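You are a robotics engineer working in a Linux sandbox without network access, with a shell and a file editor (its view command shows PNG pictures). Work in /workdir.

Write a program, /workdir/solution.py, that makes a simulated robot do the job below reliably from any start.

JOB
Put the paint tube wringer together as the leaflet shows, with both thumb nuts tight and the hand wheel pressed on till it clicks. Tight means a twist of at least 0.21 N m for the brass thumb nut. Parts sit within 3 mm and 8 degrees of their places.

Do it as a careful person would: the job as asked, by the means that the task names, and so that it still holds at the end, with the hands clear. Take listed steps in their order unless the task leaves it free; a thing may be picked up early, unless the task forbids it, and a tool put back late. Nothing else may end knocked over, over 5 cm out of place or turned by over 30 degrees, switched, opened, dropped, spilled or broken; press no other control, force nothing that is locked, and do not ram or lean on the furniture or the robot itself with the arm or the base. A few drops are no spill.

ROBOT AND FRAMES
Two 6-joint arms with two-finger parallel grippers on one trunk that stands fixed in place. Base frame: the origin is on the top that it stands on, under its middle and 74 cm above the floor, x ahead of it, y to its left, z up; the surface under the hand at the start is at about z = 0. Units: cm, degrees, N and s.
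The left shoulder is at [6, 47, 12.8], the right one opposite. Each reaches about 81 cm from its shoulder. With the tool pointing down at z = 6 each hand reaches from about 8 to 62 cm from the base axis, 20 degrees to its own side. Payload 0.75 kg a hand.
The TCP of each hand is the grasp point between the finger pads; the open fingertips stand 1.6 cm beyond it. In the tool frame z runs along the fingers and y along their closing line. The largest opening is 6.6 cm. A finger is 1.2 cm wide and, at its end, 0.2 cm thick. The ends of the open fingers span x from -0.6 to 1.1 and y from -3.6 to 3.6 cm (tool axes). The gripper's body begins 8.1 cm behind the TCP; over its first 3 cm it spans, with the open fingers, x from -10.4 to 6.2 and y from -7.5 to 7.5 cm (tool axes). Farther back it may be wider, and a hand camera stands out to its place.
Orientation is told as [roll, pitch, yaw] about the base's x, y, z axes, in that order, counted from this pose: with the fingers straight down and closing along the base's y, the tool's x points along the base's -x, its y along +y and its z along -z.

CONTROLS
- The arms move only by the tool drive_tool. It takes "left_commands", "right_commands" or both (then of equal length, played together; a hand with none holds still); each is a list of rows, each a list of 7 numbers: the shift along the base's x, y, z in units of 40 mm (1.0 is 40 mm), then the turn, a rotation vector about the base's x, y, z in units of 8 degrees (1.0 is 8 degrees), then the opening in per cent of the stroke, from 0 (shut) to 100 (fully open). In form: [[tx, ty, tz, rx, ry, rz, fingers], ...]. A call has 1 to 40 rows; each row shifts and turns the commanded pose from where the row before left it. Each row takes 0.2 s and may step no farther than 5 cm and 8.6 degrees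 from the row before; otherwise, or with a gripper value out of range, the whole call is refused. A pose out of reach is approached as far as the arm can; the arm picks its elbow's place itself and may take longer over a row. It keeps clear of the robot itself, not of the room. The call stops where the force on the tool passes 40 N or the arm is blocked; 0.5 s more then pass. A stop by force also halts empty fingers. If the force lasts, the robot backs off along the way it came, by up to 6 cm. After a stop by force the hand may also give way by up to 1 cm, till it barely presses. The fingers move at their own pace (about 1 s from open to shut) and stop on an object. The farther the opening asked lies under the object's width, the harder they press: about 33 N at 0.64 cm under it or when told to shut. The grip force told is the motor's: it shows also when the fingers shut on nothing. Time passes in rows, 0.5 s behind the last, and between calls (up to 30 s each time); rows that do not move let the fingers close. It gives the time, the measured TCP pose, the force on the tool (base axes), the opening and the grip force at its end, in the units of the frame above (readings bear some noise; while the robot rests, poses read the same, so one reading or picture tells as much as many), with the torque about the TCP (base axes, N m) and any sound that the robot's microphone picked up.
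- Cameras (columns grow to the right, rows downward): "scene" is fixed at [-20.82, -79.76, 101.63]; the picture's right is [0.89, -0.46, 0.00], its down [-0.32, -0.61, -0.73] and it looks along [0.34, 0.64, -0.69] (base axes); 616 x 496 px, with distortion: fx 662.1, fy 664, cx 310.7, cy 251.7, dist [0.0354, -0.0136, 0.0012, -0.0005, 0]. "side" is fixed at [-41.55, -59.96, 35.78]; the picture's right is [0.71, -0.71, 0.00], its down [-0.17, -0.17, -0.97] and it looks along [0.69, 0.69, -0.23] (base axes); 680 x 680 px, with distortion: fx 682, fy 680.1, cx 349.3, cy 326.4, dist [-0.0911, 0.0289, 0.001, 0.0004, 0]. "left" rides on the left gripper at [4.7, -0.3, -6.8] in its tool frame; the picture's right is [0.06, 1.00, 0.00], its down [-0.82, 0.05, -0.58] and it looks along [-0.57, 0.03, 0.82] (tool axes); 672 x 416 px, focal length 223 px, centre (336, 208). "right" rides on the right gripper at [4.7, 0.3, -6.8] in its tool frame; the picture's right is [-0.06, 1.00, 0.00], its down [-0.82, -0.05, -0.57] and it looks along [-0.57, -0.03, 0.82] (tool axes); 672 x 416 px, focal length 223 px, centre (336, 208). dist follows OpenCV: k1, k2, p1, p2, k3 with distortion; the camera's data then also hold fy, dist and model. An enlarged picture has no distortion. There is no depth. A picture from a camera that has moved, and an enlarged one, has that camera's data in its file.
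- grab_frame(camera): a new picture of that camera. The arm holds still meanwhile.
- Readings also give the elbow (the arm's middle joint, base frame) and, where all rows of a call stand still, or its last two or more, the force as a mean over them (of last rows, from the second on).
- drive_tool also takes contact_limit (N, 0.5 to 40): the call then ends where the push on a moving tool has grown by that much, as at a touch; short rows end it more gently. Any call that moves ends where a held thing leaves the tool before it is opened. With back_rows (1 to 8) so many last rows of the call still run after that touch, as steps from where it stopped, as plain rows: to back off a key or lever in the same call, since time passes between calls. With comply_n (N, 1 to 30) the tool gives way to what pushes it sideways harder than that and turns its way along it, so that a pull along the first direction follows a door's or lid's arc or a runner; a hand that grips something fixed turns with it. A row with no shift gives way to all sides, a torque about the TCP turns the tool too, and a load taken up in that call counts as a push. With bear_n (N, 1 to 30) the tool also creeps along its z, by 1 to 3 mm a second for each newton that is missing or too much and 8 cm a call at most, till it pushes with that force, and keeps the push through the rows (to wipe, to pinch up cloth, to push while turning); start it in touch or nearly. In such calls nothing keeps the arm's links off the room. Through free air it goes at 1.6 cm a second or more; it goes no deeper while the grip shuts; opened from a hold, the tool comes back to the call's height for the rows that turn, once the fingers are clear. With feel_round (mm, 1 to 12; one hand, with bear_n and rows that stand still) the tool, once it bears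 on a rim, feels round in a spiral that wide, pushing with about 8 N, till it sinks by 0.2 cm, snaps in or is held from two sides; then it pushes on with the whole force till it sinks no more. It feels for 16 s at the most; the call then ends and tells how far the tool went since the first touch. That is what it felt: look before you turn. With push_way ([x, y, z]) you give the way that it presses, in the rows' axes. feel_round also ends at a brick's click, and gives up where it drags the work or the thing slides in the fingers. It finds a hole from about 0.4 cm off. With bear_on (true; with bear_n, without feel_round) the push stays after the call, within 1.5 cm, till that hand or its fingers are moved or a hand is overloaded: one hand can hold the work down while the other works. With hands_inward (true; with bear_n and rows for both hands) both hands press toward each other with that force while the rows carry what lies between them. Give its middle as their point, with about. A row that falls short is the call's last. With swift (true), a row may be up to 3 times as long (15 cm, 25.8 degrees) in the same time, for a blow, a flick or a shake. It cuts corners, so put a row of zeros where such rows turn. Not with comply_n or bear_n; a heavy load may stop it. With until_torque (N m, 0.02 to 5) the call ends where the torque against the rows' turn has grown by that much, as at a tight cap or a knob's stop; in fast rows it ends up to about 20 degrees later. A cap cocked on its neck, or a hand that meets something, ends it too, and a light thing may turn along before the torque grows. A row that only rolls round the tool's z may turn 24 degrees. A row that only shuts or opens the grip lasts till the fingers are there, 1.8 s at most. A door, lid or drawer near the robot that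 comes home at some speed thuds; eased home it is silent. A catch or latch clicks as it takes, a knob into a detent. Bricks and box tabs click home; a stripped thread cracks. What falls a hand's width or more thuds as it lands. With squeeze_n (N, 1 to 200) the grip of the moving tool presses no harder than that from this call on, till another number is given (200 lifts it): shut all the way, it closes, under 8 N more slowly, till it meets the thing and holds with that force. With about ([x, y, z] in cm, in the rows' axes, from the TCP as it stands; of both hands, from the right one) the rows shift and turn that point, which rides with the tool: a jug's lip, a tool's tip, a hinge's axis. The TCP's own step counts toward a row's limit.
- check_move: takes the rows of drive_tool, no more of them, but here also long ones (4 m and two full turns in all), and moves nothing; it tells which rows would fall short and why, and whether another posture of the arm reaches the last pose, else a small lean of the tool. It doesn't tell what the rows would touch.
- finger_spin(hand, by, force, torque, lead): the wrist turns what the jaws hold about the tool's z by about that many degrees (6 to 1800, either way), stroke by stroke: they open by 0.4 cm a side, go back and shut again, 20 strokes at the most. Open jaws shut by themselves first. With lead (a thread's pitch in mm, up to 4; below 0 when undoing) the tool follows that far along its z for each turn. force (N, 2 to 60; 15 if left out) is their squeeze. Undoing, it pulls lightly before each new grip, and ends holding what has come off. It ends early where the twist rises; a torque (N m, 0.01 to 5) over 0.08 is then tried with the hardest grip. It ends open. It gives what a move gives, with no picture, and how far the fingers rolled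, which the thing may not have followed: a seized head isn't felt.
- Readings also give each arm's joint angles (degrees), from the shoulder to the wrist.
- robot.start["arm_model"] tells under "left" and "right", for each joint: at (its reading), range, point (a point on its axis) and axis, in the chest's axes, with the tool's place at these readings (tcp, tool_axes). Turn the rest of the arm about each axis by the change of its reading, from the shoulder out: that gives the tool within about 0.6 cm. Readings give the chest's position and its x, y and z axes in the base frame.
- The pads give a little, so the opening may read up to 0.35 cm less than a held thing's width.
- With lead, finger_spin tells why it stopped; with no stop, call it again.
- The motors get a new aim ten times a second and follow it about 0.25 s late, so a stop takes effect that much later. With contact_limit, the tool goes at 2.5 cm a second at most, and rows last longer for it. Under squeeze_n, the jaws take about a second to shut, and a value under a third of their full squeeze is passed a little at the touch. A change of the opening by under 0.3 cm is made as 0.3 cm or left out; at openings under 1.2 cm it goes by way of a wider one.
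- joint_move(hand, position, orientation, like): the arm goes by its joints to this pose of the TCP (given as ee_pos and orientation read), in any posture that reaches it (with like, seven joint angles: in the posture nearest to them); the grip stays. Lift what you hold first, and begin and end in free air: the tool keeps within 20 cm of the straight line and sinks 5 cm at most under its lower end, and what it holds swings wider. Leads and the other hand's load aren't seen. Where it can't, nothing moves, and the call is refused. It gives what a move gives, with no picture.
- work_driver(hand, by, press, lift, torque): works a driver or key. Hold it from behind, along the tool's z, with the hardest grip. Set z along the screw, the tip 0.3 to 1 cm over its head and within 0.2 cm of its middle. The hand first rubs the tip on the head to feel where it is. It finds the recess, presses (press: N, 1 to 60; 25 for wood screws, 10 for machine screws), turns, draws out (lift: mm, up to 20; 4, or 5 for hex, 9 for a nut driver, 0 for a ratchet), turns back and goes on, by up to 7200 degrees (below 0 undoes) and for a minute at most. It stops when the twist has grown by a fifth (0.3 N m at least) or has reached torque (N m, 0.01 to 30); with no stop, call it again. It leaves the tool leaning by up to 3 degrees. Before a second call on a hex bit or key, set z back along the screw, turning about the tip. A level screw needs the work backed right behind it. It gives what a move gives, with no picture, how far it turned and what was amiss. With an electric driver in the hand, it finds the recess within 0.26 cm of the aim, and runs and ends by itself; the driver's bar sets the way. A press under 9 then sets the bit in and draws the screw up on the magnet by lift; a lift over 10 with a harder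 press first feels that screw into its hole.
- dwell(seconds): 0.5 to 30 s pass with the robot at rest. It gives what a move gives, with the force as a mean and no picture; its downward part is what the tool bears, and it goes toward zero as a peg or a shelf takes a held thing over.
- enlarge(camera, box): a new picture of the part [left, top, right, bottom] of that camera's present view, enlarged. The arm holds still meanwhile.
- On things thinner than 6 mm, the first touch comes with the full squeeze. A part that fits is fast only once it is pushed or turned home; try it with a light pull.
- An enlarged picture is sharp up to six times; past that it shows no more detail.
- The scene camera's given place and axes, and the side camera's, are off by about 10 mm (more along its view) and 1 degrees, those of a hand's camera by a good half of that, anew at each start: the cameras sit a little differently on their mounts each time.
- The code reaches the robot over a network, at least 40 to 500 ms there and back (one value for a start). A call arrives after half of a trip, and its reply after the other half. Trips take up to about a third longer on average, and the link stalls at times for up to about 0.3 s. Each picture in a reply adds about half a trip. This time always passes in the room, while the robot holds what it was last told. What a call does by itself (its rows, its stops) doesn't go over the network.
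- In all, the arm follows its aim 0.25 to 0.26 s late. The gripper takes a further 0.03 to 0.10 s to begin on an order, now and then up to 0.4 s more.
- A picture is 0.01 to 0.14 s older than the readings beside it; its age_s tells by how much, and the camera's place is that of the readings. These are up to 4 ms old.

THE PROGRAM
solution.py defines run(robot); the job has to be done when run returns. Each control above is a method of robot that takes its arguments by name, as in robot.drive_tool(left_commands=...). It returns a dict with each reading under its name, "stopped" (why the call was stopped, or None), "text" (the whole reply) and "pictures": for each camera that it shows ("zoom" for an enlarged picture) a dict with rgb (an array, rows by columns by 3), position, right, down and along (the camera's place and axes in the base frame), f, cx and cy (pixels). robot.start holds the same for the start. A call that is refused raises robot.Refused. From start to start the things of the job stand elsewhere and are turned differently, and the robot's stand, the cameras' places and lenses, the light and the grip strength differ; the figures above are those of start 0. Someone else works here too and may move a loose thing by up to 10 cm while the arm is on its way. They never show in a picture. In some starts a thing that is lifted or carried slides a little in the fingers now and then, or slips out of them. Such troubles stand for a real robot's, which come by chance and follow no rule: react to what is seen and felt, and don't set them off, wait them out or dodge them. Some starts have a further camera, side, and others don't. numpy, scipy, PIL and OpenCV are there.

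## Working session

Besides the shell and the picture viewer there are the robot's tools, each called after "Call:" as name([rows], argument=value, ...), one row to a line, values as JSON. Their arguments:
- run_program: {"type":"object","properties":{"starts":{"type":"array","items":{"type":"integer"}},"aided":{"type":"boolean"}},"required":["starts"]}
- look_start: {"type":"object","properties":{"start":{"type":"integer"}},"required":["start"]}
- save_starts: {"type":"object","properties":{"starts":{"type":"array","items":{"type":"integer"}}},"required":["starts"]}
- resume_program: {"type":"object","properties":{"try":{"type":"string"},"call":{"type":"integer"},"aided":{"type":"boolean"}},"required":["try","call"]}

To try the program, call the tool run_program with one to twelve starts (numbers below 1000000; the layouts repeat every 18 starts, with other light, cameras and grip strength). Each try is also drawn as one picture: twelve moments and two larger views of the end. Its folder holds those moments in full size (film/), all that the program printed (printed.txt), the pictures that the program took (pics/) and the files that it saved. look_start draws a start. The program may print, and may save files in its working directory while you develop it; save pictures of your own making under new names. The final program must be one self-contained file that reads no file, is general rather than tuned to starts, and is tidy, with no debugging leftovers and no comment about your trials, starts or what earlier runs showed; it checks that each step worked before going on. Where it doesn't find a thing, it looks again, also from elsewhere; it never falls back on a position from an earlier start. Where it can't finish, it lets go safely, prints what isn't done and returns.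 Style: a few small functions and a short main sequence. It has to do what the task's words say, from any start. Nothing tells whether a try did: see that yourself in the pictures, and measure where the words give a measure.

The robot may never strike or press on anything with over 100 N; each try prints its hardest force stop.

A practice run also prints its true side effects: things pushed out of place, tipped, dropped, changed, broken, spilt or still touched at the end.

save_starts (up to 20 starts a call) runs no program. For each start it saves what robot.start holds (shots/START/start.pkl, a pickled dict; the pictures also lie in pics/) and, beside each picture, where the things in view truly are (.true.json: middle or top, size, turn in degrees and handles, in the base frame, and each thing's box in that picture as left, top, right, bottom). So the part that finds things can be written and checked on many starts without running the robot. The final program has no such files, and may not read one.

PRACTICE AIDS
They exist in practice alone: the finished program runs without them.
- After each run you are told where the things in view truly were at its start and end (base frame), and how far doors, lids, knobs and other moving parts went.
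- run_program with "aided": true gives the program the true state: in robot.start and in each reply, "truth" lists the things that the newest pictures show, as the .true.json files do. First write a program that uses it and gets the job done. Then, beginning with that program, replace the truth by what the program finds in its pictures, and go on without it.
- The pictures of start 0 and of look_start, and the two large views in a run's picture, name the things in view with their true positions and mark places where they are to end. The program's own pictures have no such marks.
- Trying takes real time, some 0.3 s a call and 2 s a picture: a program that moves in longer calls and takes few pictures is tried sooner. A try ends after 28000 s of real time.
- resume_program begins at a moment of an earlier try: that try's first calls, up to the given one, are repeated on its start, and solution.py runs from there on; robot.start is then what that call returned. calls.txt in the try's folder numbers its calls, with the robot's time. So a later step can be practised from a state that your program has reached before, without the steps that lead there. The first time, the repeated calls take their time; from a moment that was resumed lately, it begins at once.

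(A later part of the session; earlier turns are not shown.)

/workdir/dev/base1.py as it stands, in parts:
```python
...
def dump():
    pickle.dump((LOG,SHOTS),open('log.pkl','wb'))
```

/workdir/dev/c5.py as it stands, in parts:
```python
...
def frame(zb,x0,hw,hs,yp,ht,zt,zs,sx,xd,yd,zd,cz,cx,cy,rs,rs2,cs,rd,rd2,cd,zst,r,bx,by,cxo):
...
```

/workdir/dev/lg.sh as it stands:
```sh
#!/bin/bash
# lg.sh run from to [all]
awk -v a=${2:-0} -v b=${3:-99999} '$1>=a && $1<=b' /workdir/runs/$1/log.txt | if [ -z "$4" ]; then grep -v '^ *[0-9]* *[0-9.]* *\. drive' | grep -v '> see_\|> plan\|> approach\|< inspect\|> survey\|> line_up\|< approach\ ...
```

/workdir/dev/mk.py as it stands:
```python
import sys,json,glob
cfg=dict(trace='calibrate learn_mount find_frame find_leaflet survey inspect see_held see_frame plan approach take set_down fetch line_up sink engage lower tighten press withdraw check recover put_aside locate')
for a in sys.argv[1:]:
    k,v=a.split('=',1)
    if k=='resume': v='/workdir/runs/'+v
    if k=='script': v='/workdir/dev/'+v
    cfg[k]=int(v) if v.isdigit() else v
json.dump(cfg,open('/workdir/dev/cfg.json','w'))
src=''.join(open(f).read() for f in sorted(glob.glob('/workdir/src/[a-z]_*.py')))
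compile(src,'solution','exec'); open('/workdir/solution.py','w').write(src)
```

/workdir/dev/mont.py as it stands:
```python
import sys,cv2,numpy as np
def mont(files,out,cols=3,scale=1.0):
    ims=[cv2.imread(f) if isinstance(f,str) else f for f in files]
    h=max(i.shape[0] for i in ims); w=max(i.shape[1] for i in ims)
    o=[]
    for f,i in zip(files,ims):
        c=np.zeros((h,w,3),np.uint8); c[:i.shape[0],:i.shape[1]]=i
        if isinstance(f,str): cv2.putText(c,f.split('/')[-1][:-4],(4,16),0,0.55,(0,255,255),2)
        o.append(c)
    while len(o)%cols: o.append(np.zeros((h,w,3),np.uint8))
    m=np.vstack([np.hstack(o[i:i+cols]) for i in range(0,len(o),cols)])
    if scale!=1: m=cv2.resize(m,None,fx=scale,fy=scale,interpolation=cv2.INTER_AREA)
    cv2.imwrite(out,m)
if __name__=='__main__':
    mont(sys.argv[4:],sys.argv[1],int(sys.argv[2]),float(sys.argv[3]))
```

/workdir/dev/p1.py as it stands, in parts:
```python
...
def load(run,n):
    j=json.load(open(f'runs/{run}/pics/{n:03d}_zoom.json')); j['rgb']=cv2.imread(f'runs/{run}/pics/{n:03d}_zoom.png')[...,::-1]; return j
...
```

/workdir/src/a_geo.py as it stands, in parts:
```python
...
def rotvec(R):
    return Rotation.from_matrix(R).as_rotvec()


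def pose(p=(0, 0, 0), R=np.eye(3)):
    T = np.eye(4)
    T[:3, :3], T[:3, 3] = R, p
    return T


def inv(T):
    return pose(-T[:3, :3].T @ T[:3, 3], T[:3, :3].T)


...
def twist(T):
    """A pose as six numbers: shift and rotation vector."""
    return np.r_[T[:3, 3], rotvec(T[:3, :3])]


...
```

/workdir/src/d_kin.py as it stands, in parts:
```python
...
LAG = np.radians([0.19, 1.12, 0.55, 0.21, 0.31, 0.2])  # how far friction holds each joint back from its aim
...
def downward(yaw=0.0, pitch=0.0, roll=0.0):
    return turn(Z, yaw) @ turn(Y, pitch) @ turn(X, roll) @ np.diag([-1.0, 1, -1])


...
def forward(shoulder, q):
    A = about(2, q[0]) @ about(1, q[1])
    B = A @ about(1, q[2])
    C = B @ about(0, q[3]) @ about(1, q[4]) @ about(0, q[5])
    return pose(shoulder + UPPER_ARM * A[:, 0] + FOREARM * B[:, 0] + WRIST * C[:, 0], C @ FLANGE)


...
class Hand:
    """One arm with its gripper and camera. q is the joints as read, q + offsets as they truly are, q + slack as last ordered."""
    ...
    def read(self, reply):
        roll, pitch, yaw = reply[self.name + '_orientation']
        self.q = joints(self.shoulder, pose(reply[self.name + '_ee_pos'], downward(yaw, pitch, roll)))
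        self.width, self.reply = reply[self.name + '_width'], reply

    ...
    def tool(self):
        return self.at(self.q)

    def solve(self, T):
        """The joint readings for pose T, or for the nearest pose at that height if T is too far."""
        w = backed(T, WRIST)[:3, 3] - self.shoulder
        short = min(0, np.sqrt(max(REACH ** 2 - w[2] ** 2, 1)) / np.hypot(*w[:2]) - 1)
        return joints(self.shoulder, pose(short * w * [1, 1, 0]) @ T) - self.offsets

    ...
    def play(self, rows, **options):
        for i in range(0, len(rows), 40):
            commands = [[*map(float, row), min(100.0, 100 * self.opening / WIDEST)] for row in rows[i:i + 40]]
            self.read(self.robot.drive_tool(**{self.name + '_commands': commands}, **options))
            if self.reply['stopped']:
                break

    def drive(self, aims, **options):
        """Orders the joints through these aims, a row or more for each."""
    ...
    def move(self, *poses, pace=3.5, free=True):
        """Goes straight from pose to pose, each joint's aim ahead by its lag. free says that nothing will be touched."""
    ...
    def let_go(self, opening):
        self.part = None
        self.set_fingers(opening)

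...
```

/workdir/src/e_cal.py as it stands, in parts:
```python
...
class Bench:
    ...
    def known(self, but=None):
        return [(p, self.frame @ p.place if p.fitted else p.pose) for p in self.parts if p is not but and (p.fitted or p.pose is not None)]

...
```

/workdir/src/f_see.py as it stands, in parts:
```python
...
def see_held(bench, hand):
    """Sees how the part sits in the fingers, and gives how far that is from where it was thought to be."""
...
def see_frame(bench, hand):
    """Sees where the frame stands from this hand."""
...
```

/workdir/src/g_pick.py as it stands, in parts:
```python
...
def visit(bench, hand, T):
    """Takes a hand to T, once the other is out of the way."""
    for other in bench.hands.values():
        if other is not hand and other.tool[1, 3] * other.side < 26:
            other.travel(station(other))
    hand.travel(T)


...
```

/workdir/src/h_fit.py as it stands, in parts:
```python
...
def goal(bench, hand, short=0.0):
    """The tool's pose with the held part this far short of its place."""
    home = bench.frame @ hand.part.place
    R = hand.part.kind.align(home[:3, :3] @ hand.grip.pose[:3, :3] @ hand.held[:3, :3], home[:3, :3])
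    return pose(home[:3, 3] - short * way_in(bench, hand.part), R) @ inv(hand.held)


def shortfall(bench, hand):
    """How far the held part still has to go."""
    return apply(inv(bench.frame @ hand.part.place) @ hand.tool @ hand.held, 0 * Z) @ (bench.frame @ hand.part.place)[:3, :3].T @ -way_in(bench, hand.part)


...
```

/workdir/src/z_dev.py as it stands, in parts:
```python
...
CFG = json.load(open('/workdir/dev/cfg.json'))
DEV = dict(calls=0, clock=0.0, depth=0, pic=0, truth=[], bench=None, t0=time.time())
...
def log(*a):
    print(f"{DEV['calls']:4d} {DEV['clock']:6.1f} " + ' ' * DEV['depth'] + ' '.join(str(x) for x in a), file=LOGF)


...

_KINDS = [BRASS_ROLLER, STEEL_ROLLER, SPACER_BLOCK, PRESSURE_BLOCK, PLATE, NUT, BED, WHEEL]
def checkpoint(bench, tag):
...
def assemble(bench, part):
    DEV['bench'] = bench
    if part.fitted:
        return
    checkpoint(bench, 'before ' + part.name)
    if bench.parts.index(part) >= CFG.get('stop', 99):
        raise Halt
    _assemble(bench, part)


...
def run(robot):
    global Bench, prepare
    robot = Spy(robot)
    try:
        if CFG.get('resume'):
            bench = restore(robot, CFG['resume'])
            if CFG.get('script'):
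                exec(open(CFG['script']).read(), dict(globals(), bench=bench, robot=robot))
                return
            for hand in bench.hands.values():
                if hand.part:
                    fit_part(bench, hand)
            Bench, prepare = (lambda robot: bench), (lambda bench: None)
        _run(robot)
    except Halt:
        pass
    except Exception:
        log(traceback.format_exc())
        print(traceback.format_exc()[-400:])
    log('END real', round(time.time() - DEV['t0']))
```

View /workdir/v/a.png

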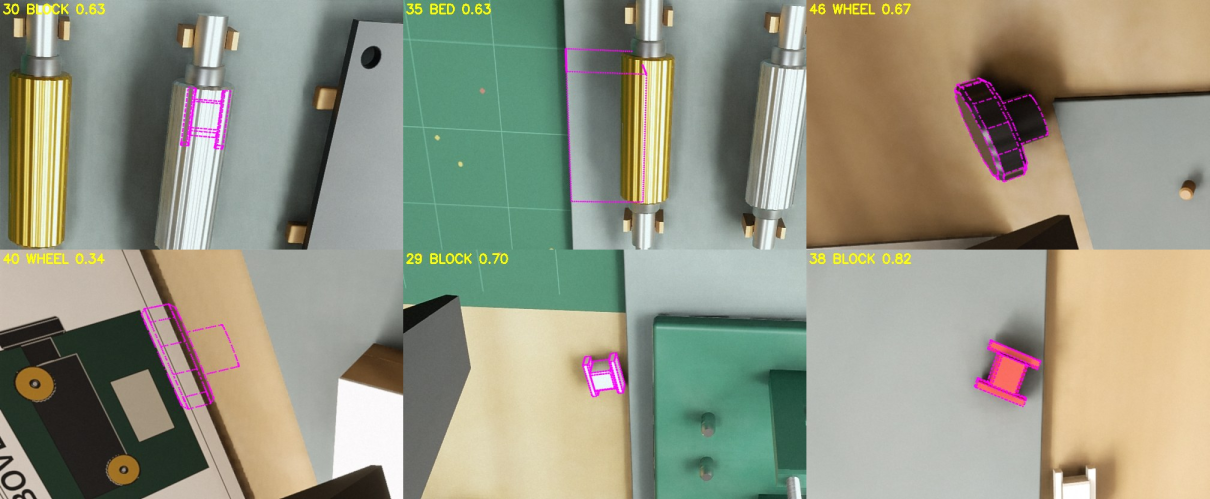

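```bash
cd /workdir && python3 - <<'EOF'
def sub(f,a,b):
    s=open(f).read(); assert s.count(a)==1,(f,a,s.count(a)); open(f,'w').write(s.replace(a,b))
sub('src/z_dev.py','_KINDS = ','''DRIVES = []
_drive = Hand.drive
def _driven(self, aims, **options):
    q0, s0 = self.q, self.slack
    try:
        _drive(self, aims, **options)
    finally:
        r = self.reply
        DRIVES.append(dict(call=DEV['calls'], hand=self.name, q0=q0, s0=s0, aims=np.array(aims), q=self.q, s=self.slack, F=r[self.name + '_contact_force'], tq=r[self.name + '_ft_torque'], mean=r.get(self.name + '_mean force'), part=self.part and self.part.name))
Hand.drive = _driven

VIEWS = []
_inspect = inspect
def inspect(bench, hand, part, spot, *a, **k):
    if not CFG.get('views'):
        return _inspect(bench, hand, part, spot, *a, **k)
    look = Hand.look
    def spy(self, *b):
        view = look(self, *b)
        VIEWS.append(dict(rgb=cv2.imencode('.png', view.rgb)[1], f=view.f, centre=view.centre, camera=view.camera, tool=self.tool, width=self.width, spot=spot, part=bench.parts.index(part), frame=bench.frame, leaflet=bench.leaflet, call=DEV['calls'], known=[(bench.parts.index(p), T) for p, T in bench.known(part)]))
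        return view
    Hand.look = spy
    try:
        return _inspect(bench, hand, part, spot, *a, **k)
    finally:
        Hand.look = look

_KINDS = ''')
sub('src/z_dev.py',"    log('END real'","    pickle.dump((DRIVES, VIEWS), open('data.pkl', 'wb'))\n    log('END real'")
sub('src/z_dev.py',"                return\n            for hand","                raise Halt\n            for hand")
EOF
ls runs/016_start2/ck*; python3 dev/mk.py stop=2 resume=016_start2/ck_119.pkl
```

```text
runs/016_start2/ck_119.pkl
runs/016_start2/ck_173.pkl
runs/016_start2/ck_54.pkl
runs/016_start2/ck_62.pkl
runs/016_start2/ck_93.pkl
```

Call:
resume_program(try="016_start2", call=119, aided=true)

```text
start 2: the program ran to its end; ended at 332 s after 54 calls; force stops 0; side effects: none; picture: runs/017_start2/film.png
truly, at the start (base frame, cm): brass roller middle [20.0, 23.2, 2.4], turned -56.0 degrees; steel roller middle [26.5, 24.0, 2.4], turned -58.0 degrees; white spacer block middle [28.2, -10.9, 1.3], turned 5.0 degrees; red pressure block middle [22.3, -33.0, 0.7], turned -173.0 degrees; white spacer block middle [24.3, 15.7, 1.3], turned 107.0 degrees; red pressure block middle [7.2, -23.2, 0.7], turned -146.0 degrees; bridge plate middle [34.5, 24.0, 1.8], turned -90.0 degrees; tube bed middle [37.8, 11.4, 3.0], turned -95.0 degrees; brass thumb nut middle [6.7, -7.9, 0.7], turned -59.0 degrees; brass thumb nut middle [25.7, -28.0, 0.8], turned -71.0 degrees; hand wheel middle [36.2, -20.3, 2.1], turned -85.0 degrees; wringer frame middle [24.0, 4.0, 6.5], turned -90.0 degrees; wringer board middle [28.0, 4.0, 1.3], turned -90.0 degrees; wringer leaflet middle [54.3, 2.4, 13.3], turned -84.0 degrees; saucer leaflet middle [57.9, 51.5, 13.3],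 turned -90.0 degrees
truly, at the end (base frame, cm): brass roller middle [26.0, 3.2, 5.8], turned 0.0 degrees; steel roller middle [26.5, 24.0, 2.4], turned -60.0 degrees; white spacer block middle [28.2, -10.9, 1.3], turned 5.0 degrees; red pressure block middle [22.3, -33.0, 0.7], turned -173.0 degrees; white spacer block middle [26.0, -0.4, 7.1], turned -91.0 degrees; red pressure block middle [7.2, -23.2, 0.7], turned -146.0 degrees; bridge plate middle [34.5, 24.0, 1.8], turned -90.0 degrees; tube bed middle [37.8, 11.4, 3.0], turned -95.0 degrees; brass thumb nut middle [6.7, -7.9, 0.7], turned -59.0 degrees; brass thumb nut middle [25.7, -28.0, 0.8], turned -71.0 degrees; hand wheel middle [36.2, -20.3, 2.1], turned -85.0 degrees; wringer frame middle [24.0, 4.0, 6.5], turned -90.0 degrees; wringer board middle [28.0, 4.0, 1.3], turned -90.0 degrees; wringer leaflet middle [54.3, 2.4, 13.3], turned -84.0 degrees
```

```bash
cd /workdir && cat > dev/dr.py <<'EOF'
from lib import *
run=sys.argv[1]; a,b=int(sys.argv[2]),int(sys.argv[3])
D=pickle.load(open(f'/workdir/runs/{run}/data.pkl','rb'))[0]
def jac(hand,q):
    sh=np.array([6,47*(1 if hand=='left' else -1),12.8]); T=forward(sh,q)
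    return np.array([np.r_[(forward(sh,q+1e-6*e)[:3,3]-T[:3,3])/100,rotvec(forward(sh,q+1e-6*e)[:3,:3]@T[:3,:3].T)]/1e-6 for e in np.eye(6)])
for d in D:
    if a<=d['call']<=b:
        tau=jac(d['hand'],d['q'])@np.r_[d['F'],d['tq']]
        print(d['call'],'dq',np.degrees(d['q']-d['q0']),'slack',np.degrees(d['aims'][-1]-d['q']),'tau',-tau, 'q',np.degrees(d['q']).round() if d['call']<a+3 else '')
EOF
python3 dev/dr.py 017_start2 120 170
```

```text
120 dq [ 20.09  14.08 -40.88  -8.79  19.82 -44.1 ] slack [ 0.28 -2.64  2.11 -0.72 -0.93  0.95] tau [-1.33  1.28  4.67  0.13  4.17  0.01] q [-61. -38.  35. -16. 101. -65.]
123 dq [-0.26 -2.02  6.02 -0.32 -4.82  1.38] slack [ 0.16 -0.89  0.35 -0.27 -0.13  0.45] tau [-1.61  1.11  4.64 -0.12  3.94  0.02] q 
126 dq [-0.06 -0.05  0.33 -0.18 -0.39  0.38] slack [ 0.06  0.05 -0.33  0.18  0.39 -0.38] tau [-0.55  0.82  2.91  0.19  2.38 -0.  ] q 
127 dq [-0.07  0.04 -0.09  0.11  0.07  0.22] slack [ 0.23  0.02 -0.25  0.06  0.01 -0.22] tau [ 0.01 -1.05 -0.57 -0.02  0.01  0.04] q 
128 dq [-0.05  0.02 -0.05 -0.02  0.01  0.23] slack [ 0.22  0.   -0.2   0.08  0.07 -0.23] tau [-0.81 -0.06  1.05 -0.1   1.1   0.01] q 
129 dq [ 0.1  -0.    0.01 -0.11  0.23  0.17] slack [ 0.1   0.   -0.21  0.19 -0.14 -0.17] tau [ 0.34 -2.53 -3.27 -0.34 -1.7  -0.03] q 
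130 dq [ 0.13 -0.13  0.18  0.03 -0.4   0.34] slack [ 0.04  0.13 -0.39  0.16  0.4  -0.34] tau [-1.32  1.31  3.41  0.    2.56 -0.01] q 
131 dq [-0.02 -0.06  0.12  0.09 -0.11  0.01] slack [ 0.12  0.19 -0.5   0.07  0.21 -0.01] tau [ 0.4  -0.14  0.72  0.32  0.74 -0.02] q 
132 dq [ 0.16  0.06 -0.11 -0.18 -0.03  0.4 ] slack [-0.06  0.13 -0.39  0.25  0.12 -0.4 ] tau [-0.76 -0.45  0.7  -0.27  0.98 -0.02] q 
133 dq [-0.05 -0.08  0.08  0.08  0.38  0.25] slack [ 0.1   0.21 -0.47  0.17 -0.21 -0.25] tau [ 0.   -1.46 -1.16 -0.17 -0.44 -0.04] q 
134 dq [-0.11  0.1  -0.14 -0.02 -0.4  -0.02] slack [ 0.17  0.12 -0.33  0.19  0.34  0.02] tau [-1.29  1.5   3.33  0.01  2.36 -0.  ] q 
135 dq [ 0.05 -0.03  0.58 -0.02 -0.38  0.2 ] slack [ 0.07  0.14 -0.91  0.21  0.59 -0.2 ] tau [-0.94  0.81  3.01  0.06  2.45 -0.  ] q 
136 dq [-0.02 -0.13 -0.01  0.09 -0.31  0.15] slack [ 0.12  0.28 -0.9   0.12  0.42 -0.15] tau [-0.58  0.23  1.59 -0.01  1.33  0.01] q 
137 dq [ 0.03  0.01 -0.03 -0.19 -0.07  0.39] slack [ 0.06  0.26 -0.87  0.31  0.34 -0.39] tau [-0.63  0.04  0.74 -0.09  0.59  0.04] q 
138 dq [ 0.16 -0.07 -0.09  0.08  0.35  0.31] slack [-0.05  0.33 -0.78  0.23 -0.01 -0.31] tau [-0.22 -0.86 -0.76 -0.23 -0.38  0.04] q 
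139 dq [-0.05  0.01 -0.21  0.06  0.23 -0.77] slack [ 0.05  0.32 -0.57  0.16 -0.03 -0.27] tau [-0.08  0.18  1.56  0.21  1.35  0.02] q 
140 dq [-0.01  0.02  0.1   0.02 -0.06  0.21] slack [ 0.04  0.3  -0.67  0.14  0.25 -0.21] tau [-1.36  1.06  3.49  0.04  2.76  0.02] q 
141 dq [-0.14  0.07 -0.   -0.07  0.03  0.16] slack [ 0.17  0.23 -0.67  0.21  0.13 -0.16] tau [ 0.03 -2.22 -2.29 -0.35 -0.9  -0.01] q 
142 dq [ 0.05 -0.14  0.15 -0.01  0.2   0.23] slack [ 0.06  0.37 -0.82  0.22 -0.05 -0.23] tau [ 0.07 -0.63 -0.35  0.07 -0.1   0.03] q 
143 dq [-0.07  0.    1.03 -0.18 -0.74  0.3 ] slack [ 0.07  2.36 -1.03  0.18  0.74 -0.3 ] tau [ 0.12  2.51  1.08  0.22 -0.44  0.05] q 
144 dq [ 0.2  -0.31  0.82 -0.11 -0.85  0.52] slack [-0.2   2.67 -0.82  0.11  0.85 -0.52] tau [-2.04  6.28  5.93  0.2   2.12  0.04] q 
146 dq [-0.21 -0.   -1.48  0.3   1.83 -2.79] slack [ 0.09  1.87 -1.66  0.25  0.73 -0.71] tau [ 1.1  -1.72 -4.49 -0.17 -3.33 -0.01] q 
149 dq [-0.07  0.11 -0.15 -0.06 -0.07 -0.09] slack [ 0.07 -0.11  0.15  0.06  0.07  0.09] tau [-1.09  1.7   3.57  0.03  2.47  0.02] q 
150 dq [ 0.04 -0.06  0.09  0.08 -0.54 -0.02] slack [ 0.15 -0.04  0.05 -0.02  0.37  0.02] tau [-1.21  1.02  2.73  0.03  2.07 -0.01] q 
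151 dq [ 0.07  0.01 -0.19  0.01  0.39 -0.37] slack [ 0.09 -0.05  0.25 -0.03 -0.34  0.37] tau [ 0.22 -2.   -2.68 -0.25 -1.52 -0.02] q 
152 dq [ 0.04  0.   -0.06 -0.14 -0.01 -0.09] slack [ 0.08 -0.05  0.3   0.12 -0.04  0.09] tau [ 0.16 -0.26  0.52  0.06  0.61  0.04] q 
153 dq [ 0.14  0.03 -0.06  0.07  0.16 -0.16] slack [-0.01 -0.09  0.37  0.04 -0.16  0.16] tau [ 0.14 -0.92 -1.13 -0.22 -0.48  0.02] q 
154 dq [-0.03 -0.1   0.39 -0.02 -0.57 -0.13] slack [ 0.07  0.01 -0.02  0.06  0.5   0.13] tau [-1.17  1.16  3.32 -0.06  2.61  0.01] q 
155 dq [-0.05  0.04 -0.06  0.03  0.06 -0.14] slack [ 0.11 -0.03  0.04  0.03 -0.06  0.14] tau [ 0.39 -2.18 -3.48 -0.3  -2.18  0.03] q 
156 dq [-0.03  0.01 -0.09  0.03  0.13 -0.14] slack [ 0.11 -0.04  0.13  0.   -0.13  0.14] tau [-0.47 -0.49  0.27 -0.09  0.45 -0.01] q 
157 dq [ 0.01 -0.11  0.27  0.01 -0.18 -0.33] slack [ 0.08  0.07 -0.14 -0.    0.18  0.33] tau [ 0.27 -1.3  -1.49 -0.05 -0.6  -0.01] q 
158 dq [-0.    0.04 -0.17  0.11  0.11 -0.22] slack [ 0.09  0.03  0.03 -0.11 -0.11  0.22] tau [-0.74 -0.1   0.49 -0.17  0.49 -0.02] q 
159 dq [-0.05 -0.06  0.11 -0.15 -0.14 -0.14] slack [ 0.11  0.09 -0.08  0.04  0.14  0.14] tau [-0.35 -0.72 -0.19 -0.1   0.17  0.01] q 
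160 dq [ 0.12  0.03 -0.13 -0.06 -0.27 -0.2 ] slack [-0.    0.06  0.05  0.1   0.27  0.2 ] tau [-0.91  1.09  2.18 -0.08  1.41 -0.01] q 
161 dq [-0.06  0.   -0.39  0.09  0.79 -0.36] slack [ 0.13  0.05  0.44  0.01 -0.59  0.36] tau [ 0.04 -1.21 -1.79 -0.26 -1.15 -0.06] q 
162 dq [-0.05 -0.01  0.72  0.02 -0.4   1.01] slack [ 0.13  0.06 -0.28 -0.01  0.4  -0.11] tau [-0.02 -1.31 -1.58 -0.21 -0.7  -0.04] q 
163 dq [ 0.13  0.05 -0.61 -0.01  0.09 -0.13] slack [-0.02  0.01  0.33 -0.   -0.25  0.13] tau [ 0.47 -2.57 -3.98 -0.52 -2.4  -0.02] q 
164 dq [-0.04  0.01 -0.07 -0.05  0.4  -0.06] slack [ 0.08 -0.    0.39  0.05 -0.3   0.06] tau [-0.61  0.58  0.87 -0.15  0.39 -0.02] q 
165 dq [ 0.06 -0.03  0.05 -0.05 -0.35 -0.04] slack [0.01 0.02 0.34 0.1  0.28 0.04] tau [-1.08  0.8   2.31 -0.22  1.93 -0.01] q 
166 dq [-0.09  1.05  0.17  0.01 -0.32 -0.13] slack [ 0.09  1.68 -0.17 -0.01  0.32  0.13] tau [-0.21  1.62 -0.32  0.03 -1.27 -0.01] q 
167 dq [ 0.05  0.32  0.53  0.16 -0.53  0.02] slack [-0.05  1.81 -0.53 -0.16  0.53 -0.02] tau [-0.64  2.03  1.34  0.04  0.02 -0.03] q 
169 dq [ 1.46  1.92  2.75 -3.49 -2.73  3.77] slack [ 0.27  1.43  0.07 -0.45  0.23  0.36] tau [-0.43  1.24  0.16 -0.22 -0.59 -0.01] q 
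```

```bash
cd /workdir && cat runs/017_start2/pics/$(ls runs/017_start2/pics | grep json | grep -v true | sed -n 3p) | head -40 | tr -d '\n ' ; cat > dev/e1.py <<'EOF'
hand=bench.hands['left']; kind=hand.part.kind
visit(bench, hand, goal(bench, hand, kind.entry + 2.5))
def rep(tag):
    P=inv(bench.frame@hand.part.place)@hand.tool@hand.held
    log(tag,'off',P[:3,3]-[0,0,kind.entry],'rot',np.degrees(rotvec(P[:3,:3])),'slack',np.degrees(hand.slack))
rep('arrived'); hand.play([np.zeros(6)]*5); rep('later')
see_held(bench, hand); see_frame(bench, hand)
for off in [(0,0),(0,0.35),(0,-0.35),(0.4,0),(-0.3,0.3),(0,0.5)]:
    hand.move(pose([*off,0])@goal(bench,hand,kind.entry+0.5),pace=1.2); rep(f'HOVER {off}')
    hand.play([np.zeros(6)]*5); rep('later')
    hand.play([np.zeros(6)]*5,bear_n=8,feel_round=5,push_way=[0,0,-1]); rep('felt')
    see_held(bench,hand); rep('seen')
    hand.play([np.zeros(6)]*2); rep('still')
    hand.slack=0*LAG
    hand.move(goal(bench,hand,kind.entry+2),pace=1.2); rep('up')
EOF
python3 dev/mk.py resume=016_start2/ck_119.pkl script=e1.py
```

```text
{"position":[24.01,-0.77,22.41],"right":[-0.093,0.9955,0.0152],"down":[0.9515,0.0844,0.2958],"along":[0.2932,0.0419,-0.9551],"f":346.3,"cx":230.2,"cy":275.7,"age_s":0.068}
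```

Call:
resume_program(try="016_start2", call=119)

```text
start 2: the program ran to its end; ended at 304 s after 11 calls; force stops 1, the hardest at 40 N; side effects: spacer is still touched; picture: runs/018_start2/film.png
truly, at the start (base frame, cm): brass roller middle [20.0, 23.2, 2.4], turned -56.0 degrees; steel roller middle [26.5, 24.0, 2.4], turned -58.0 degrees; white spacer block middle [28.2, -10.9, 1.3], turned 5.0 degrees; red pressure block middle [22.3, -33.0, 0.7], turned -173.0 degrees; white spacer block middle [24.3, 15.7, 1.3], turned 107.0 degrees; red pressure block middle [7.2, -23.2, 0.7], turned -146.0 degrees; bridge plate middle [34.5, 24.0, 1.8], turned -90.0 degrees; tube bed middle [37.8, 11.4, 3.0], turned -95.0 degrees; brass thumb nut middle [6.7, -7.9, 0.7], turned -59.0 degrees; brass thumb nut middle [25.7, -28.0, 0.8], turned -71.0 degrees; hand wheel middle [36.2, -20.3, 2.1], turned -85.0 degrees; wringer frame middle [24.0, 4.0, 6.5], turned -90.0 degrees; wringer board middle [28.0, 4.0, 1.3], turned -90.0 degrees; wringer leaflet middle [54.3, 2.4, 13.3], turned -84.0 degrees; saucer leaflet middle [57.9, 51.5, 13.3], turned -90.0 degrees
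truly, at the end (base frame, cm): brass roller middle [25.6, 3.0, 5.8], turned -82.0 degrees; steel roller middle [26.5, 24.0, 2.4], turned -79.0 degrees; white spacer block middle [28.2, -10.9, 1.3], turned 5.0 degrees; red pressure block middle [22.3, -33.0, 0.7], turned -173.0 degrees; white spacer block middle [25.5, -0.7, 8.1], turned -90.0 degrees; red pressure block middle [7.2, -23.2, 0.7], turned -146.0 degrees; bridge plate middle [34.5, 24.0, 1.8], turned -90.0 degrees; tube bed middle [37.8, 11.4, 3.0], turned -95.0 degrees; brass thumb nut middle [6.7, -7.9, 0.7], turned -59.0 degrees; brass thumb nut middle [25.7, -28.0, 0.8], turned -71.0 degrees; hand wheel middle [36.2, -20.3, 2.1], turned -85.0 degrees; wringer frame middle [23.6, 3.8, 6.5], turned -90.0 degrees; wringer board middle [28.0, 4.0, 1.3], turned -90.0 degrees; wringer leaflet middle [54.3, 2.4, 13.3], turned -84.0 degrees
^^^^^^^^^^^^^^^^^^^^^^^^^^^^^^^^^^^^^^^^^^^^^^^^^
  File "<string>", line 9, in <module>
  File "solution.py", line 581, in move
    raise Mishap('the arm was stopped: ' + str(self.reply['stopped']))
<run_path>.Mishap: the arm was stopped: stopped in row 4 (left hand): the force on the tool passed its limit at 40 N (the readings are from after the stop); the commanded pose is now the measured one
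```

```bash
cd /workdir; dev/lg.sh 018_start2 0 999 all | grep -v '[<>] see' | cut -c1-420; grep feel runs/018_start2/log.txt | cut -c150-700
```

```text
 120 272.1 . drive_ l 24 [26.36 -0.47 14.47] w 1.63 F [ 10.6 -19.4 3. ] tq [0.13, 0.14, -0.06] 
 120 272.1 arrived off [ 0.28 -0.2 1.94] rot [ 1.22 -0.46 0.45] slack [ 0.19 -1.12 0.55 0.21 -0.31 0.2 ]
 121 273.8 . drive_ l 5 [26.34 -0.42 14.43] w 1.63 F [ 10.8 -18.4 2.9] tq [0.12, 0.15, -0.04] 
 121 273.8 later off [ 0.26 -0.15 1.9 ] rot [ 1.23 -0.46 0.44] slack [ 0.19 -1.12 0.55 0.21 -0.31 0.2 ]
 122 273.8 see BLOCK 0.75 [26.43 -0.36 13.11] rot [ 1.1 -0.2 0.8] #1
 123 273.8 see FRAME 0.81 [24.19 4.24 -0.01] rot [-0. -0.1 0.3] #2
 124 276.0 . drive_ l 4 [26.04 -0.28 13.12] w 1.63 F [ 11.7 -17.9 2.3] tq [0.21, 0.04, -0.03] 
 124 276.0 HOVER (0, 0) off [0.01 0.02 0.6 ] rot [-0.25 -0.21 0.13] slack [ 0.15 -1.12 0.55 -0.21 -0.31 0.2 ]
 125 277.7 . drive_ l 5 [26.01 -0.27 13.14] w 1.63 F [ 9.4 -16.4 3. ] tq [0.13, 0.01, -0.07] 
 125 277.7 later off [-0.02 0.03 0.62] rot [-0.25 -0.21 0.13] slack [ 0.15 -1.12 0.55 -0.21 -0.31 0.2 ]
 126 298.4 . drive_ l 5 {'bear_n': 8, 'feel_round': 5, 'push_way': [0, 0, -1]} [25.97 -0.24 8.51] w 1.63 F [11.3 -6.3 17.8] tq [0.51, -0.05, -0.11] the left tool went since the first touch: [-0.04, -0.04, 0.02]
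 126 298.4 felt off [-0.04 0.02 -4. ] rot [-3.48 -2.51 0.99] slack [ 0.15 -1.12 0.55 -0.21 -0.31 0.2 ]
 127 298.4 see BLOCK 0.44 [26.01 -0.19 7.35] rot [-2.8 0.7 0. ] #3
 127 298.4 see BLOCK 0.41 [26.43 -0.18 7.57] rot [-2.8 21.5 -0.5] #4
 127 298.4 see BLOCK 0.45 [26.04 -0.18 7.58] rot [ -2.7 -23.3 0.7] #5
 127 298.4 seen off [-0.09 0.06 -3.61] rot [ -2.76 -23.18 0.46] slack [ 0.15 -1.12 0.55 -0.21 -0.31 0.2 ]
 128 300.4 . drive_ l 2 [25.96 -0.25 8.51] w 1.63 F [10.9 -4.6 17.7] tq [0.48, -0.08, -0.13] 
 128 300.4 still off [-0.11 0.05 -3.62] rot [ -2.85 -23.18 0.5 ] slack [ 0.15 -1.12 0.55 -0.21 -0.31 0.2 ]
 129 302.4 . drive_ l 7 [25.87 0.06 9.87] w 1.63 F [-13.9 25.5 -20.2] tq [-0.17, -0.52, -0.18] 
 129 302.4 up off [-0.63 0.44 -2.41] rot [ 4.01 1.48 -1.93] slack [ 0.19 1.12 -0.55 -0.21 0.31 -0.2 ]
 130 303.8 . drive_ l 5 [26.13 -0.49 9.62] w 1.63 F [-3.1 1.3 -3.8] tq [-0.25, -0.28, 0.05] stopped in row 4 (left hand): the force on the tool passed its limit at 40 N (the readings are from after the stop); the command
 130 303.8 Traceback (most recent call last):
 130 303.8 END real 90
  the left tool went since the first touch: [-0.04, -0.04, 0.02]
```

```bash
cd /workdir && cat > dev/e1.py <<'EOF'
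hand=bench.hands['left']; kind=hand.part.kind
visit(bench, hand, goal(bench, hand, kind.entry + 2.5))
def rep(tag):
    P=inv(bench.frame@hand.part.place)@hand.tool@hand.held
    log(tag,'off',P[:3,3]-[0,0,kind.entry],'rot',np.degrees(rotvec(P[:3,:3])))
def raw(tag,T):
    q0=hand.q; hand.slack=0*LAG; aim=hand.solve(T); hand.drive([aim]); log(tag,'aim-q',np.degrees(aim-hand.q),'dq',np.degrees(hand.q-q0)); hand.slack=np.sign(hand.q-q0)*LAG
see_held(bench, hand); see_frame(bench, hand)
for off in [(0,0.4),(0,-0.4),(0.45,0),(-0.35,0.3),(0,0.25),(0,-0.25),(0.25,0.2)]:
    hand.move(pose([*off,0])@goal(bench,hand,kind.entry+2),pace=1.2)
    hand.move(pose([*off,0])@goal(bench,hand,kind.entry+0.5),pace=1.2); rep(f'HOVER {off}')
    hand.play([np.zeros(6)]*2,bear_n=5,push_way=[0,0,-1]); rep('borne')
    if shortfall(bench,hand)>1:
        hand.play([np.zeros(6)]*2,bear_n=8,feel_round=5,push_way=[0,0,-1]); rep('felt')
    if shortfall(bench,hand)>3: raw('up',pose(3*Z)@hand.tool)
    else: hand.play([np.zeros(6)]*2,bear_n=5,push_way=[0,0,1]); hand.slack=0*LAG
    rep('up')
    see_held(bench,hand); see_frame(bench, hand)
EOF
python3 dev/mk.py resume=016_start2/ck_119.pkl script=e1.py
```

```text
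(no output)
```

Call:
resume_program(try="016_start2", call=119)

```text
start 2: the program ran to its end; ended at 293 s after 11 calls; force stops 0; side effects: spacer is still touched; picture: runs/019_start2/film.png
truly, at the start (base frame, cm): brass roller middle [20.0, 23.2, 2.4], turned -56.0 degrees; steel roller middle [26.5, 24.0, 2.4], turned -58.0 degrees; white spacer block middle [28.2, -10.9, 1.3], turned 5.0 degrees; red pressure block middle [22.3, -33.0, 0.7], turned -173.0 degrees; white spacer block middle [24.3, 15.7, 1.3], turned 107.0 degrees; red pressure block middle [7.2, -23.2, 0.7], turned -146.0 degrees; bridge plate middle [34.5, 24.0, 1.8], turned -90.0 degrees; tube bed middle [37.8, 11.4, 3.0], turned -95.0 degrees; brass thumb nut middle [6.7, -7.9, 0.7], turned -59.0 degrees; brass thumb nut middle [25.7, -28.0, 0.8], turned -71.0 degrees; hand wheel middle [36.2, -20.3, 2.1], turned -85.0 degrees; wringer frame middle [24.0, 4.0, 6.5], turned -90.0 degrees; wringer board middle [28.0, 4.0, 1.3], turned -90.0 degrees; wringer leaflet middle [54.3, 2.4, 13.3], turned -84.0 degrees; saucer leaflet middle [57.9, 51.5, 13.3], turned -90.0 degrees
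truly, at the end (base frame, cm): brass roller middle [26.0, 3.2, 5.8], turned -44.0 degrees; steel roller middle [26.5, 24.0, 2.4], turned -60.0 degrees; white spacer block middle [28.2, -10.9, 1.3], turned 5.0 degrees; red pressure block middle [22.3, -33.0, 0.7], turned -173.0 degrees; white spacer block middle [26.0, -0.5, 7.4], turned -90.0 degrees; red pressure block middle [7.2, -23.2, 0.7], turned -146.0 degrees; bridge plate middle [34.5, 24.0, 1.8], turned -90.0 degrees; tube bed middle [37.8, 11.4, 3.0], turned -95.0 degrees; brass thumb nut middle [6.7, -7.9, 0.7], turned -59.0 degrees; brass thumb nut middle [25.7, -28.0, 0.8], turned -71.0 degrees; hand wheel middle [36.2, -20.3, 2.1], turned -85.0 degrees; wringer frame middle [24.0, 4.0, 6.5], turned -90.0 degrees; wringer board middle [28.0, 4.0, 1.3], turned -90.0 degrees; wringer leaflet middle [54.3, 2.4, 13.3], turned -84.0 degrees
bals(), bench=bench, robot=robot))
    ~~~~^^^^^^^^^^^^^^^^^^^^^^^^^^^^^^^^^^^^^^^^^^^^^^^^^^^^^^^^^^^^^^^^^^^^^^^
  File "<string>", line 10, in <module>
  File "solution.py", line 581, in move
    raise Mishap('the arm was stopped: ' + str(self.reply['stopped']))
<run_path>.Mishap: the arm was stopped: stopped in row 7 (left hand): the arm was blocked; the commanded pose is now the measured one
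```

```bash
cd /workdir; sed 's/  */ /g' runs/019_start2/log.txt | grep -v '> see\|see BLOCK\|l [0-9]* \[' | cut -c1-400
```

```text
 121 272.1 < see_held 0.01 cpu 0.1
 122 272.1 see FRAME 0.82 [24.2 4.2 0.05] rot [-0. -0.2 0.3] #2
 124 275.6 HOVER (0, 0.4) off [-0.13 0.51 0.43] rot [-0.39 -0.08 -0.25]
 125 276.7 . drive_ l 2 {'bear_n': 5, 'push_way': [0, 0, -1]} [25.93 0.23 12.45] w 1.63 F [ 7.9 -17.6 1.5] tq [0.16, 0.08, -0.05] 
 125 276.7 borne off [-0.1 0.58 -0.14] rot [-0.29 0.03 -0.33]
 126 288.4 . drive_ l 2 {'bear_n': 8, 'feel_round': 5, 'push_way': [0, 0, -1]} [26.08 -0.36 8.55] w 1.63 F [ 2.7 -3.3 3.9] tq [0.04, -0.09, 0.03] stopped in row 2 (left hand): it sank and bears again, or is held from two sides; the commanded pose is now the measured one the left tool went since the first touch: [0.09, -0.55, -3.74] | stopped in row 2 (left hand): it sank and bears again, or is hel
 126 288.4 felt off [ 0.03 -0.02 -4.04] rot [-2.04 -0.75 -0.2 ]
 127 289.5 . drive_ l 2 {'bear_n': 5, 'push_way': [0, 0, 1]} [26.01 -0.25 8.57] w 1.63 F [-4.2 7.4 -4.5] tq [-0.14, -0.14, 0.04] 
 127 289.5 up off [-0.04 0.09 -4.02] rot [-1.75 -0.45 -0.26]
 128 289.5 < see_held 1.17 cpu 0.6
 129 289.5 see FRAME 0.87 [24.17 4.24 -0.02] rot [-0.1 -0.1 0.3] #6
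 130 292.9 Traceback (most recent call last):
 File "solution.py", line 1337, in run
 exec(open(CFG['script']).read(), dict(globals(), bench=bench, robot=robot))
 ~~~~^^^^^^^^^^^^^^^^^^^^^^^^^^^^^^^^^^^^^^^^^^^^^^^^^^^^^^^^^^^^^^^^^^^^^^^
 File "<string>", line 10, in <module>
 File "solution.py", line 581, in move
 raise Mishap('the arm was stopped: ' + str(self.reply['stopped']))
<run_path>.Mishap: the arm was stopped: stopped in row 7 (left hand): the arm was blocked; the commanded pose is now the measured one

 130 292.9 END real 62
```

```bash
cd /workdir && cat > dev/e1.py <<'EOF'
hand=bench.hands['left']; kind=hand.part.kind; part=hand.part
visit(bench, hand, goal(bench, hand, kind.entry + 2.5))
def rep(tag):
    P=inv(bench.frame@part.place)@hand.tool@hand.held
    log(tag,'off',P[:3,3],'rot',np.degrees(rotvec(P[:3,:3])),'mean',hand.reply.get('left_mean force'))
def raw(tag,T):
    q0=hand.q; hand.slack=0*LAG; aim=hand.solve(T); hand.drive([aim]); log(tag,'aim-q',np.degrees(aim-hand.q),'dq',np.degrees(hand.q-q0)); hand.slack=np.sign(hand.q-q0)*LAG
see_held(bench, hand); see_frame(bench, hand)
O=[np.zeros(6)]
hand.move(goal(bench,hand,kind.entry+0.5),pace=1.2); rep('HOVER')
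hand.play(O*4,bear_n=5,push_way=[0,0,-1]); rep('borne4')
hand.play(O*4); rep('still')
hand.play(O*4,bear_n=5,push_way=[0,0,-1]); rep('borne4')
hand.play(O*8,bear_n=5,push_way=[0,0,-1]); rep('borne8')
hand.play(O*12,bear_n=5,push_way=[0,0,-1]); rep('borne12')
hand.play(O*4); rep('still')
hand.play(O*12,bear_n=10,push_way=[0,0,-1]); rep('borne12 10N')
hand.play(O*4); rep('still')
hand.let_go(2.1); rep('open')
hand.play(O*4); rep('still')
raw('up',pose(4*Z)@hand.tool); rep('up')
hand.move(pose([26,20,16],downward(-60)))
hand.move(pose([26,20,12],downward(-60))); T=hand.tool
for n in (2,4,8):
    hand.play(O*n,bear_n=5,push_way=[0,0,-1]); log(n,twist(inv(T)@hand.tool)); T=hand.tool
hand.play(O*4); log('still',twist(inv(T)@hand.tool)); T=hand.tool
raw('up',pose(4*Z)@hand.tool); log('up',twist(inv(T)@hand.tool)); T=hand.tool
for n in (4,8):
    hand.play(O*n,bear_n=5,push_way=[0,0,1]); log(n,twist(inv(T)@hand.tool)); T=hand.tool
EOF
python3 dev/mk.py resume=016_start2/ck_119.pkl script=e1.py
```

```text
(no output)
```

Call:
resume_program(try="016_start2", call=119)

```text
start 2: the program ran to its end; ended at 298 s after 17 calls; force stops 1, the hardest at 47 N; side effects: none; picture: runs/020_start2/film.png
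truly, at the start (base frame, cm): brass roller middle [20.0, 23.2, 2.4], turned -56.0 degrees; steel roller middle [26.5, 24.0, 2.4], turned -58.0 degrees; white spacer block middle [28.2, -10.9, 1.3], turned 5.0 degrees; red pressure block middle [22.3, -33.0, 0.7], turned -173.0 degrees; white spacer block middle [24.3, 15.7, 1.3], turned 107.0 degrees; red pressure block middle [7.2, -23.2, 0.7], turned -146.0 degrees; bridge plate middle [34.5, 24.0, 1.8], turned -90.0 degrees; tube bed middle [37.8, 11.4, 3.0], turned -95.0 degrees; brass thumb nut middle [6.7, -7.9, 0.7], turned -59.0 degrees; brass thumb nut middle [25.7, -28.0, 0.8], turned -71.0 degrees; hand wheel middle [36.2, -20.3, 2.1], turned -85.0 degrees; wringer frame middle [24.0, 4.0, 6.5], turned -90.0 degrees; wringer board middle [28.0, 4.0, 1.3], turned -90.0 degrees; wringer leaflet middle [54.3, 2.4, 13.3], turned -84.0 degrees; saucer leaflet middle [57.9, 51.5, 13.3], turned -90.0 degrees
truly, at the end (base frame, cm): brass roller middle [25.7, 12.4, 8.1], turned -89.0 degrees; steel roller middle [26.5, 24.4, 2.4], turned -75.0 degrees; white spacer block middle [28.2, -10.8, 1.3], turned 5.0 degrees; red pressure block middle [22.3, -33.0, 0.7], turned -173.0 degrees; white spacer block middle [25.7, 9.4, 10.6], turned -90.0 degrees; red pressure block middle [7.2, -23.2, 0.7], turned -146.0 degrees; bridge plate middle [34.5, 24.1, 1.8], turned -90.0 degrees; tube bed middle [37.8, 11.5, 3.0], turned -95.0 degrees; brass thumb nut middle [6.7, -7.9, 0.7], turned -59.0 degrees; brass thumb nut middle [25.7, -28.0, 0.8], turned -71.0 degrees; hand wheel middle [36.2, -20.2, 2.1], turned -85.0 degrees; wringer frame middle [23.8, 13.3, 8.4], turned -90.0 degrees; wringer board middle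 [27.9, 4.1, 1.3], turned -90.0 degrees; wringer leaflet middle [54.3, 2.4, 13.3], turned -84.0 degrees
^^^^^^^^^^^^^^^^^^^^^^^^^^^^^^^^^^^^^^^^^^^^^^^^
  File "<string>", line 23, in <module>
  File "solution.py", line 581, in move
    raise Mishap('the arm was stopped: ' + str(self.reply['stopped']))
<run_path>.Mishap: the arm was stopped: stopped in row 2 (left hand): the force on the tool passed its limit at 47 N (the readings are from after the stop); the commanded pose is now the measured one
```

```bash
cd /workdir; sed 's/  */ /g' runs/020_start2/log.txt | grep -v '> see\|see BLOCK' | cut -c1-300
```

```text
 120 272.0 . drive_ l 24 [26.34 -0.46 14.43] w 1.63 F [ 10.5 -19.3 2.9] tq [0.12, 0.14, -0.06] 
 121 272.0 < see_held 0.01 cpu 0.1
 122 272.0 see FRAME 0.82 [24.19 4.23 0. ] rot [-0. -0.2 0.2] #2
 123 274.2 . drive_ l 4 [25.95 -0.34 13.05] w 1.63 F [ 10.1 -17.5 2.8] tq [0.2, 0.04, -0.06] 
 123 274.2 HOVER off [-0.08 -0.03 4.61] rot [-0.24 0.13 0.08] mean None
 124 275.7 . drive_ l 4 {'bear_n': 5, 'push_way': [0, 0, -1]} [25.94 -0.32 12.32] w 1.63 F [ 11.4 -17.7 3.7] tq [0.19, 0.04, -0.07] 
 124 275.7 borne4 off [-0.09 -0.01 3.88] rot [-0.8 -0.07 -0.05] mean [10.03, -17.55, 3.17]
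 125 277.2 . drive_ l 4 [25.94 -0.3 12.32] w 1.63 F [ 7.6 -16.5 2.1] tq [0.15, 0.02, -0.05] 
 125 277.2 still off [-0.09 0.01 3.88] rot [-0.8 -0.07 -0.05] mean [9.51, -16.85, 3.35]
 126 278.6 . drive_ l 4 {'bear_n': 5, 'push_way': [0, 0, -1]} [26. -0.28 11.43] w 1.63 F [ 8.1 -13.1 2.5] tq [0.17, 0.09, -0.03] 
 126 278.6 borne4 off [-0.03 0.04 2.99] rot [-0.99 -0.16 -0.08] mean [9.04, -14.44, 3.01]
 127 280.9 . drive_ l 8 {'bear_n': 5, 'push_way': [0, 0, -1]} [26. -0.24 9.39] w 1.63 F [ 6.1 -9.8 2.4] tq [0.23, 0.05, -0.05] 
 127 280.9 borne8 off [-0.04 0.08 0.95] rot [-1.48 -0.44 -0.24] mean [7.58, -12.55, 2.6]
 128 283.9 . drive_ l 12 {'bear_n': 5, 'push_way': [0, 0, -1]} [25.99 -0.23 8.53] w 1.63 F [ 4.2 -6.3 8.5] tq [0.24, 0.04, -0.09] 
 128 283.9 borne12 off [-0.05 0.09 0.09] rot [-2.05 -0.62 -0.38] mean [5.6, -8.36, 6.85]
 129 285.4 . drive_ l 4 [25.99 -0.23 8.53] w 1.63 F [ 3.5 -6.5 7.6] tq [0.32, 0.01, -0.09] 
 129 285.4 still off [-0.05 0.09 0.09] rot [-2.15 -0.62 -0.35] mean [4.36, -6.28, 7.81]
 130 288.5 . drive_ l 12 {'bear_n': 10, 'push_way': [0, 0, -1]} [26. -0.24 8.52] w 1.63 F [ 5.1 -7.4 14.1] tq [0.44, 0.08, -0.08] 
 130 288.5 borne12 10N off [-0.04 0.07 0.08] rot [-2.34 -0.72 -0.41] mean [5.97, -7.64, 13.7]
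 131 289.9 . drive_ l 4 [26. -0.24 8.52] w 1.63 F [ 4.8 -6. 13.1] tq [0.44, 0.05, -0.08] 
 131 289.9 still off [-0.04 0.07 0.08] rot [-2.43 -0.72 -0.39] mean [5.17, -6.39, 13.73]
 132 291.3 . drive_ l 1 [25.96 -0.37 8.56] w 2.11 F [ 7.3 -12.7 13.6] tq [0.31, 0.16, -0.08] 
 132 291.3 open off [-0.08 -0.07 0.12] rot [-2.91 -0.81 -0.56] mean [5.87, -9.9, 12.12]
 133 292.8 . drive_ l 4 [25.95 -0.37 8.56] w 2.11 F [ 7.8 -10.1 12.7] tq [0.27, 0.16, -0.07] 
 133 292.8 still off [-0.09 -0.07 0.12] rot [-3.01 -0.8 -0.54] mean [7.33, -11.57, 13.24]
 134 293.6 . drive_ l 1 [25.74 -0.04 11. ] w 2.11 F [-4.8 8.5 -4.5] tq [-0.13, 0.0, 0.03] 
 134 293.6 up aim-q [ 0.19 -1.15 -1. -0.46 0.16 0.19] dq [-0.19 -0.04 -4.6 0.53 6.42 -1.88]
 134 293.6 up off [-0.28 0.28 2.56] rot [-0.98 -0.25 -0.55] mean None
 135 296.7 . drive_ l 12 [26.4 19.25 17.71] w 3.87 F [ 14.9 -13.1 18.8] tq [-0.64, 0.52, 0.64] 
 136 297.7 . drive_ l 4 [26.63 19.32 17.93] w 2.11 F [ 1.3 -1. 1. ] tq [-0.03, -0.16, -0.02] stopped in row 2 (left hand): the force on the tool passed its limit at 47 N (the readings are from after the stop); the commanded pose is now the measured one stops so far: 1, the hardest at 47 N | stopped 
 136 297.7 Traceback (most recent call last):
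 File "solution.py", line 1337, in run
 exec(open(CFG['script']).read(), dict(globals(), bench=bench, robot=robot))
 ~~~~^^^^^^^^^^^^^^^^^^^^^^^^^^^^^^^^^^^^^^^^^^^^^^^^^^^^^^^^^^^^^^^^^^^^^^^
 File "<string>", line 23, in <module>
 File "solution.py", line 581, in move
 raise Mishap('the arm was stopped: ' + str(self.reply['stopped']))
<run_path>.Mishap: the arm was stopped: stopped in row 2 (left hand): the force on the tool passed its limit at 47 N (the readings are from after the stop); the commanded pose is now the measured one

 136 297.7 END real 71
```

```bash
cd /workdir && python3 - <<'EOF'
def sub(f,a,b):
    s=open(f).read(); assert s.count(a)==1,(f,a,s.count(a)); open(f,'w').write(s.replace(a,b))
sub('src/z_dev.py','''        return _inspect(bench, hand, part, spot, *a, **k)
    finally:
''','''        ok = _inspect(bench, hand, part, spot, *a, **k)
        tr = [t['centre'] for t in DEV['truth'] if t['name'].endswith(part.name) and 'centre' in t]
        VIEWS[-1]['true'] = good = any(np.linalg.norm((np.array(c) - spot)[:2]) < 2 for c in tr)
        if not good:
            part.pose = None
        return ok and good
    finally:
''')
sub('src/z_dev.py',"VIEWS.append(dict(","VIEWS.append(dict(hand=self.name, ")
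EOF
python3 dev/mk.py stop=0 views=1
```

```text
(no output)
```

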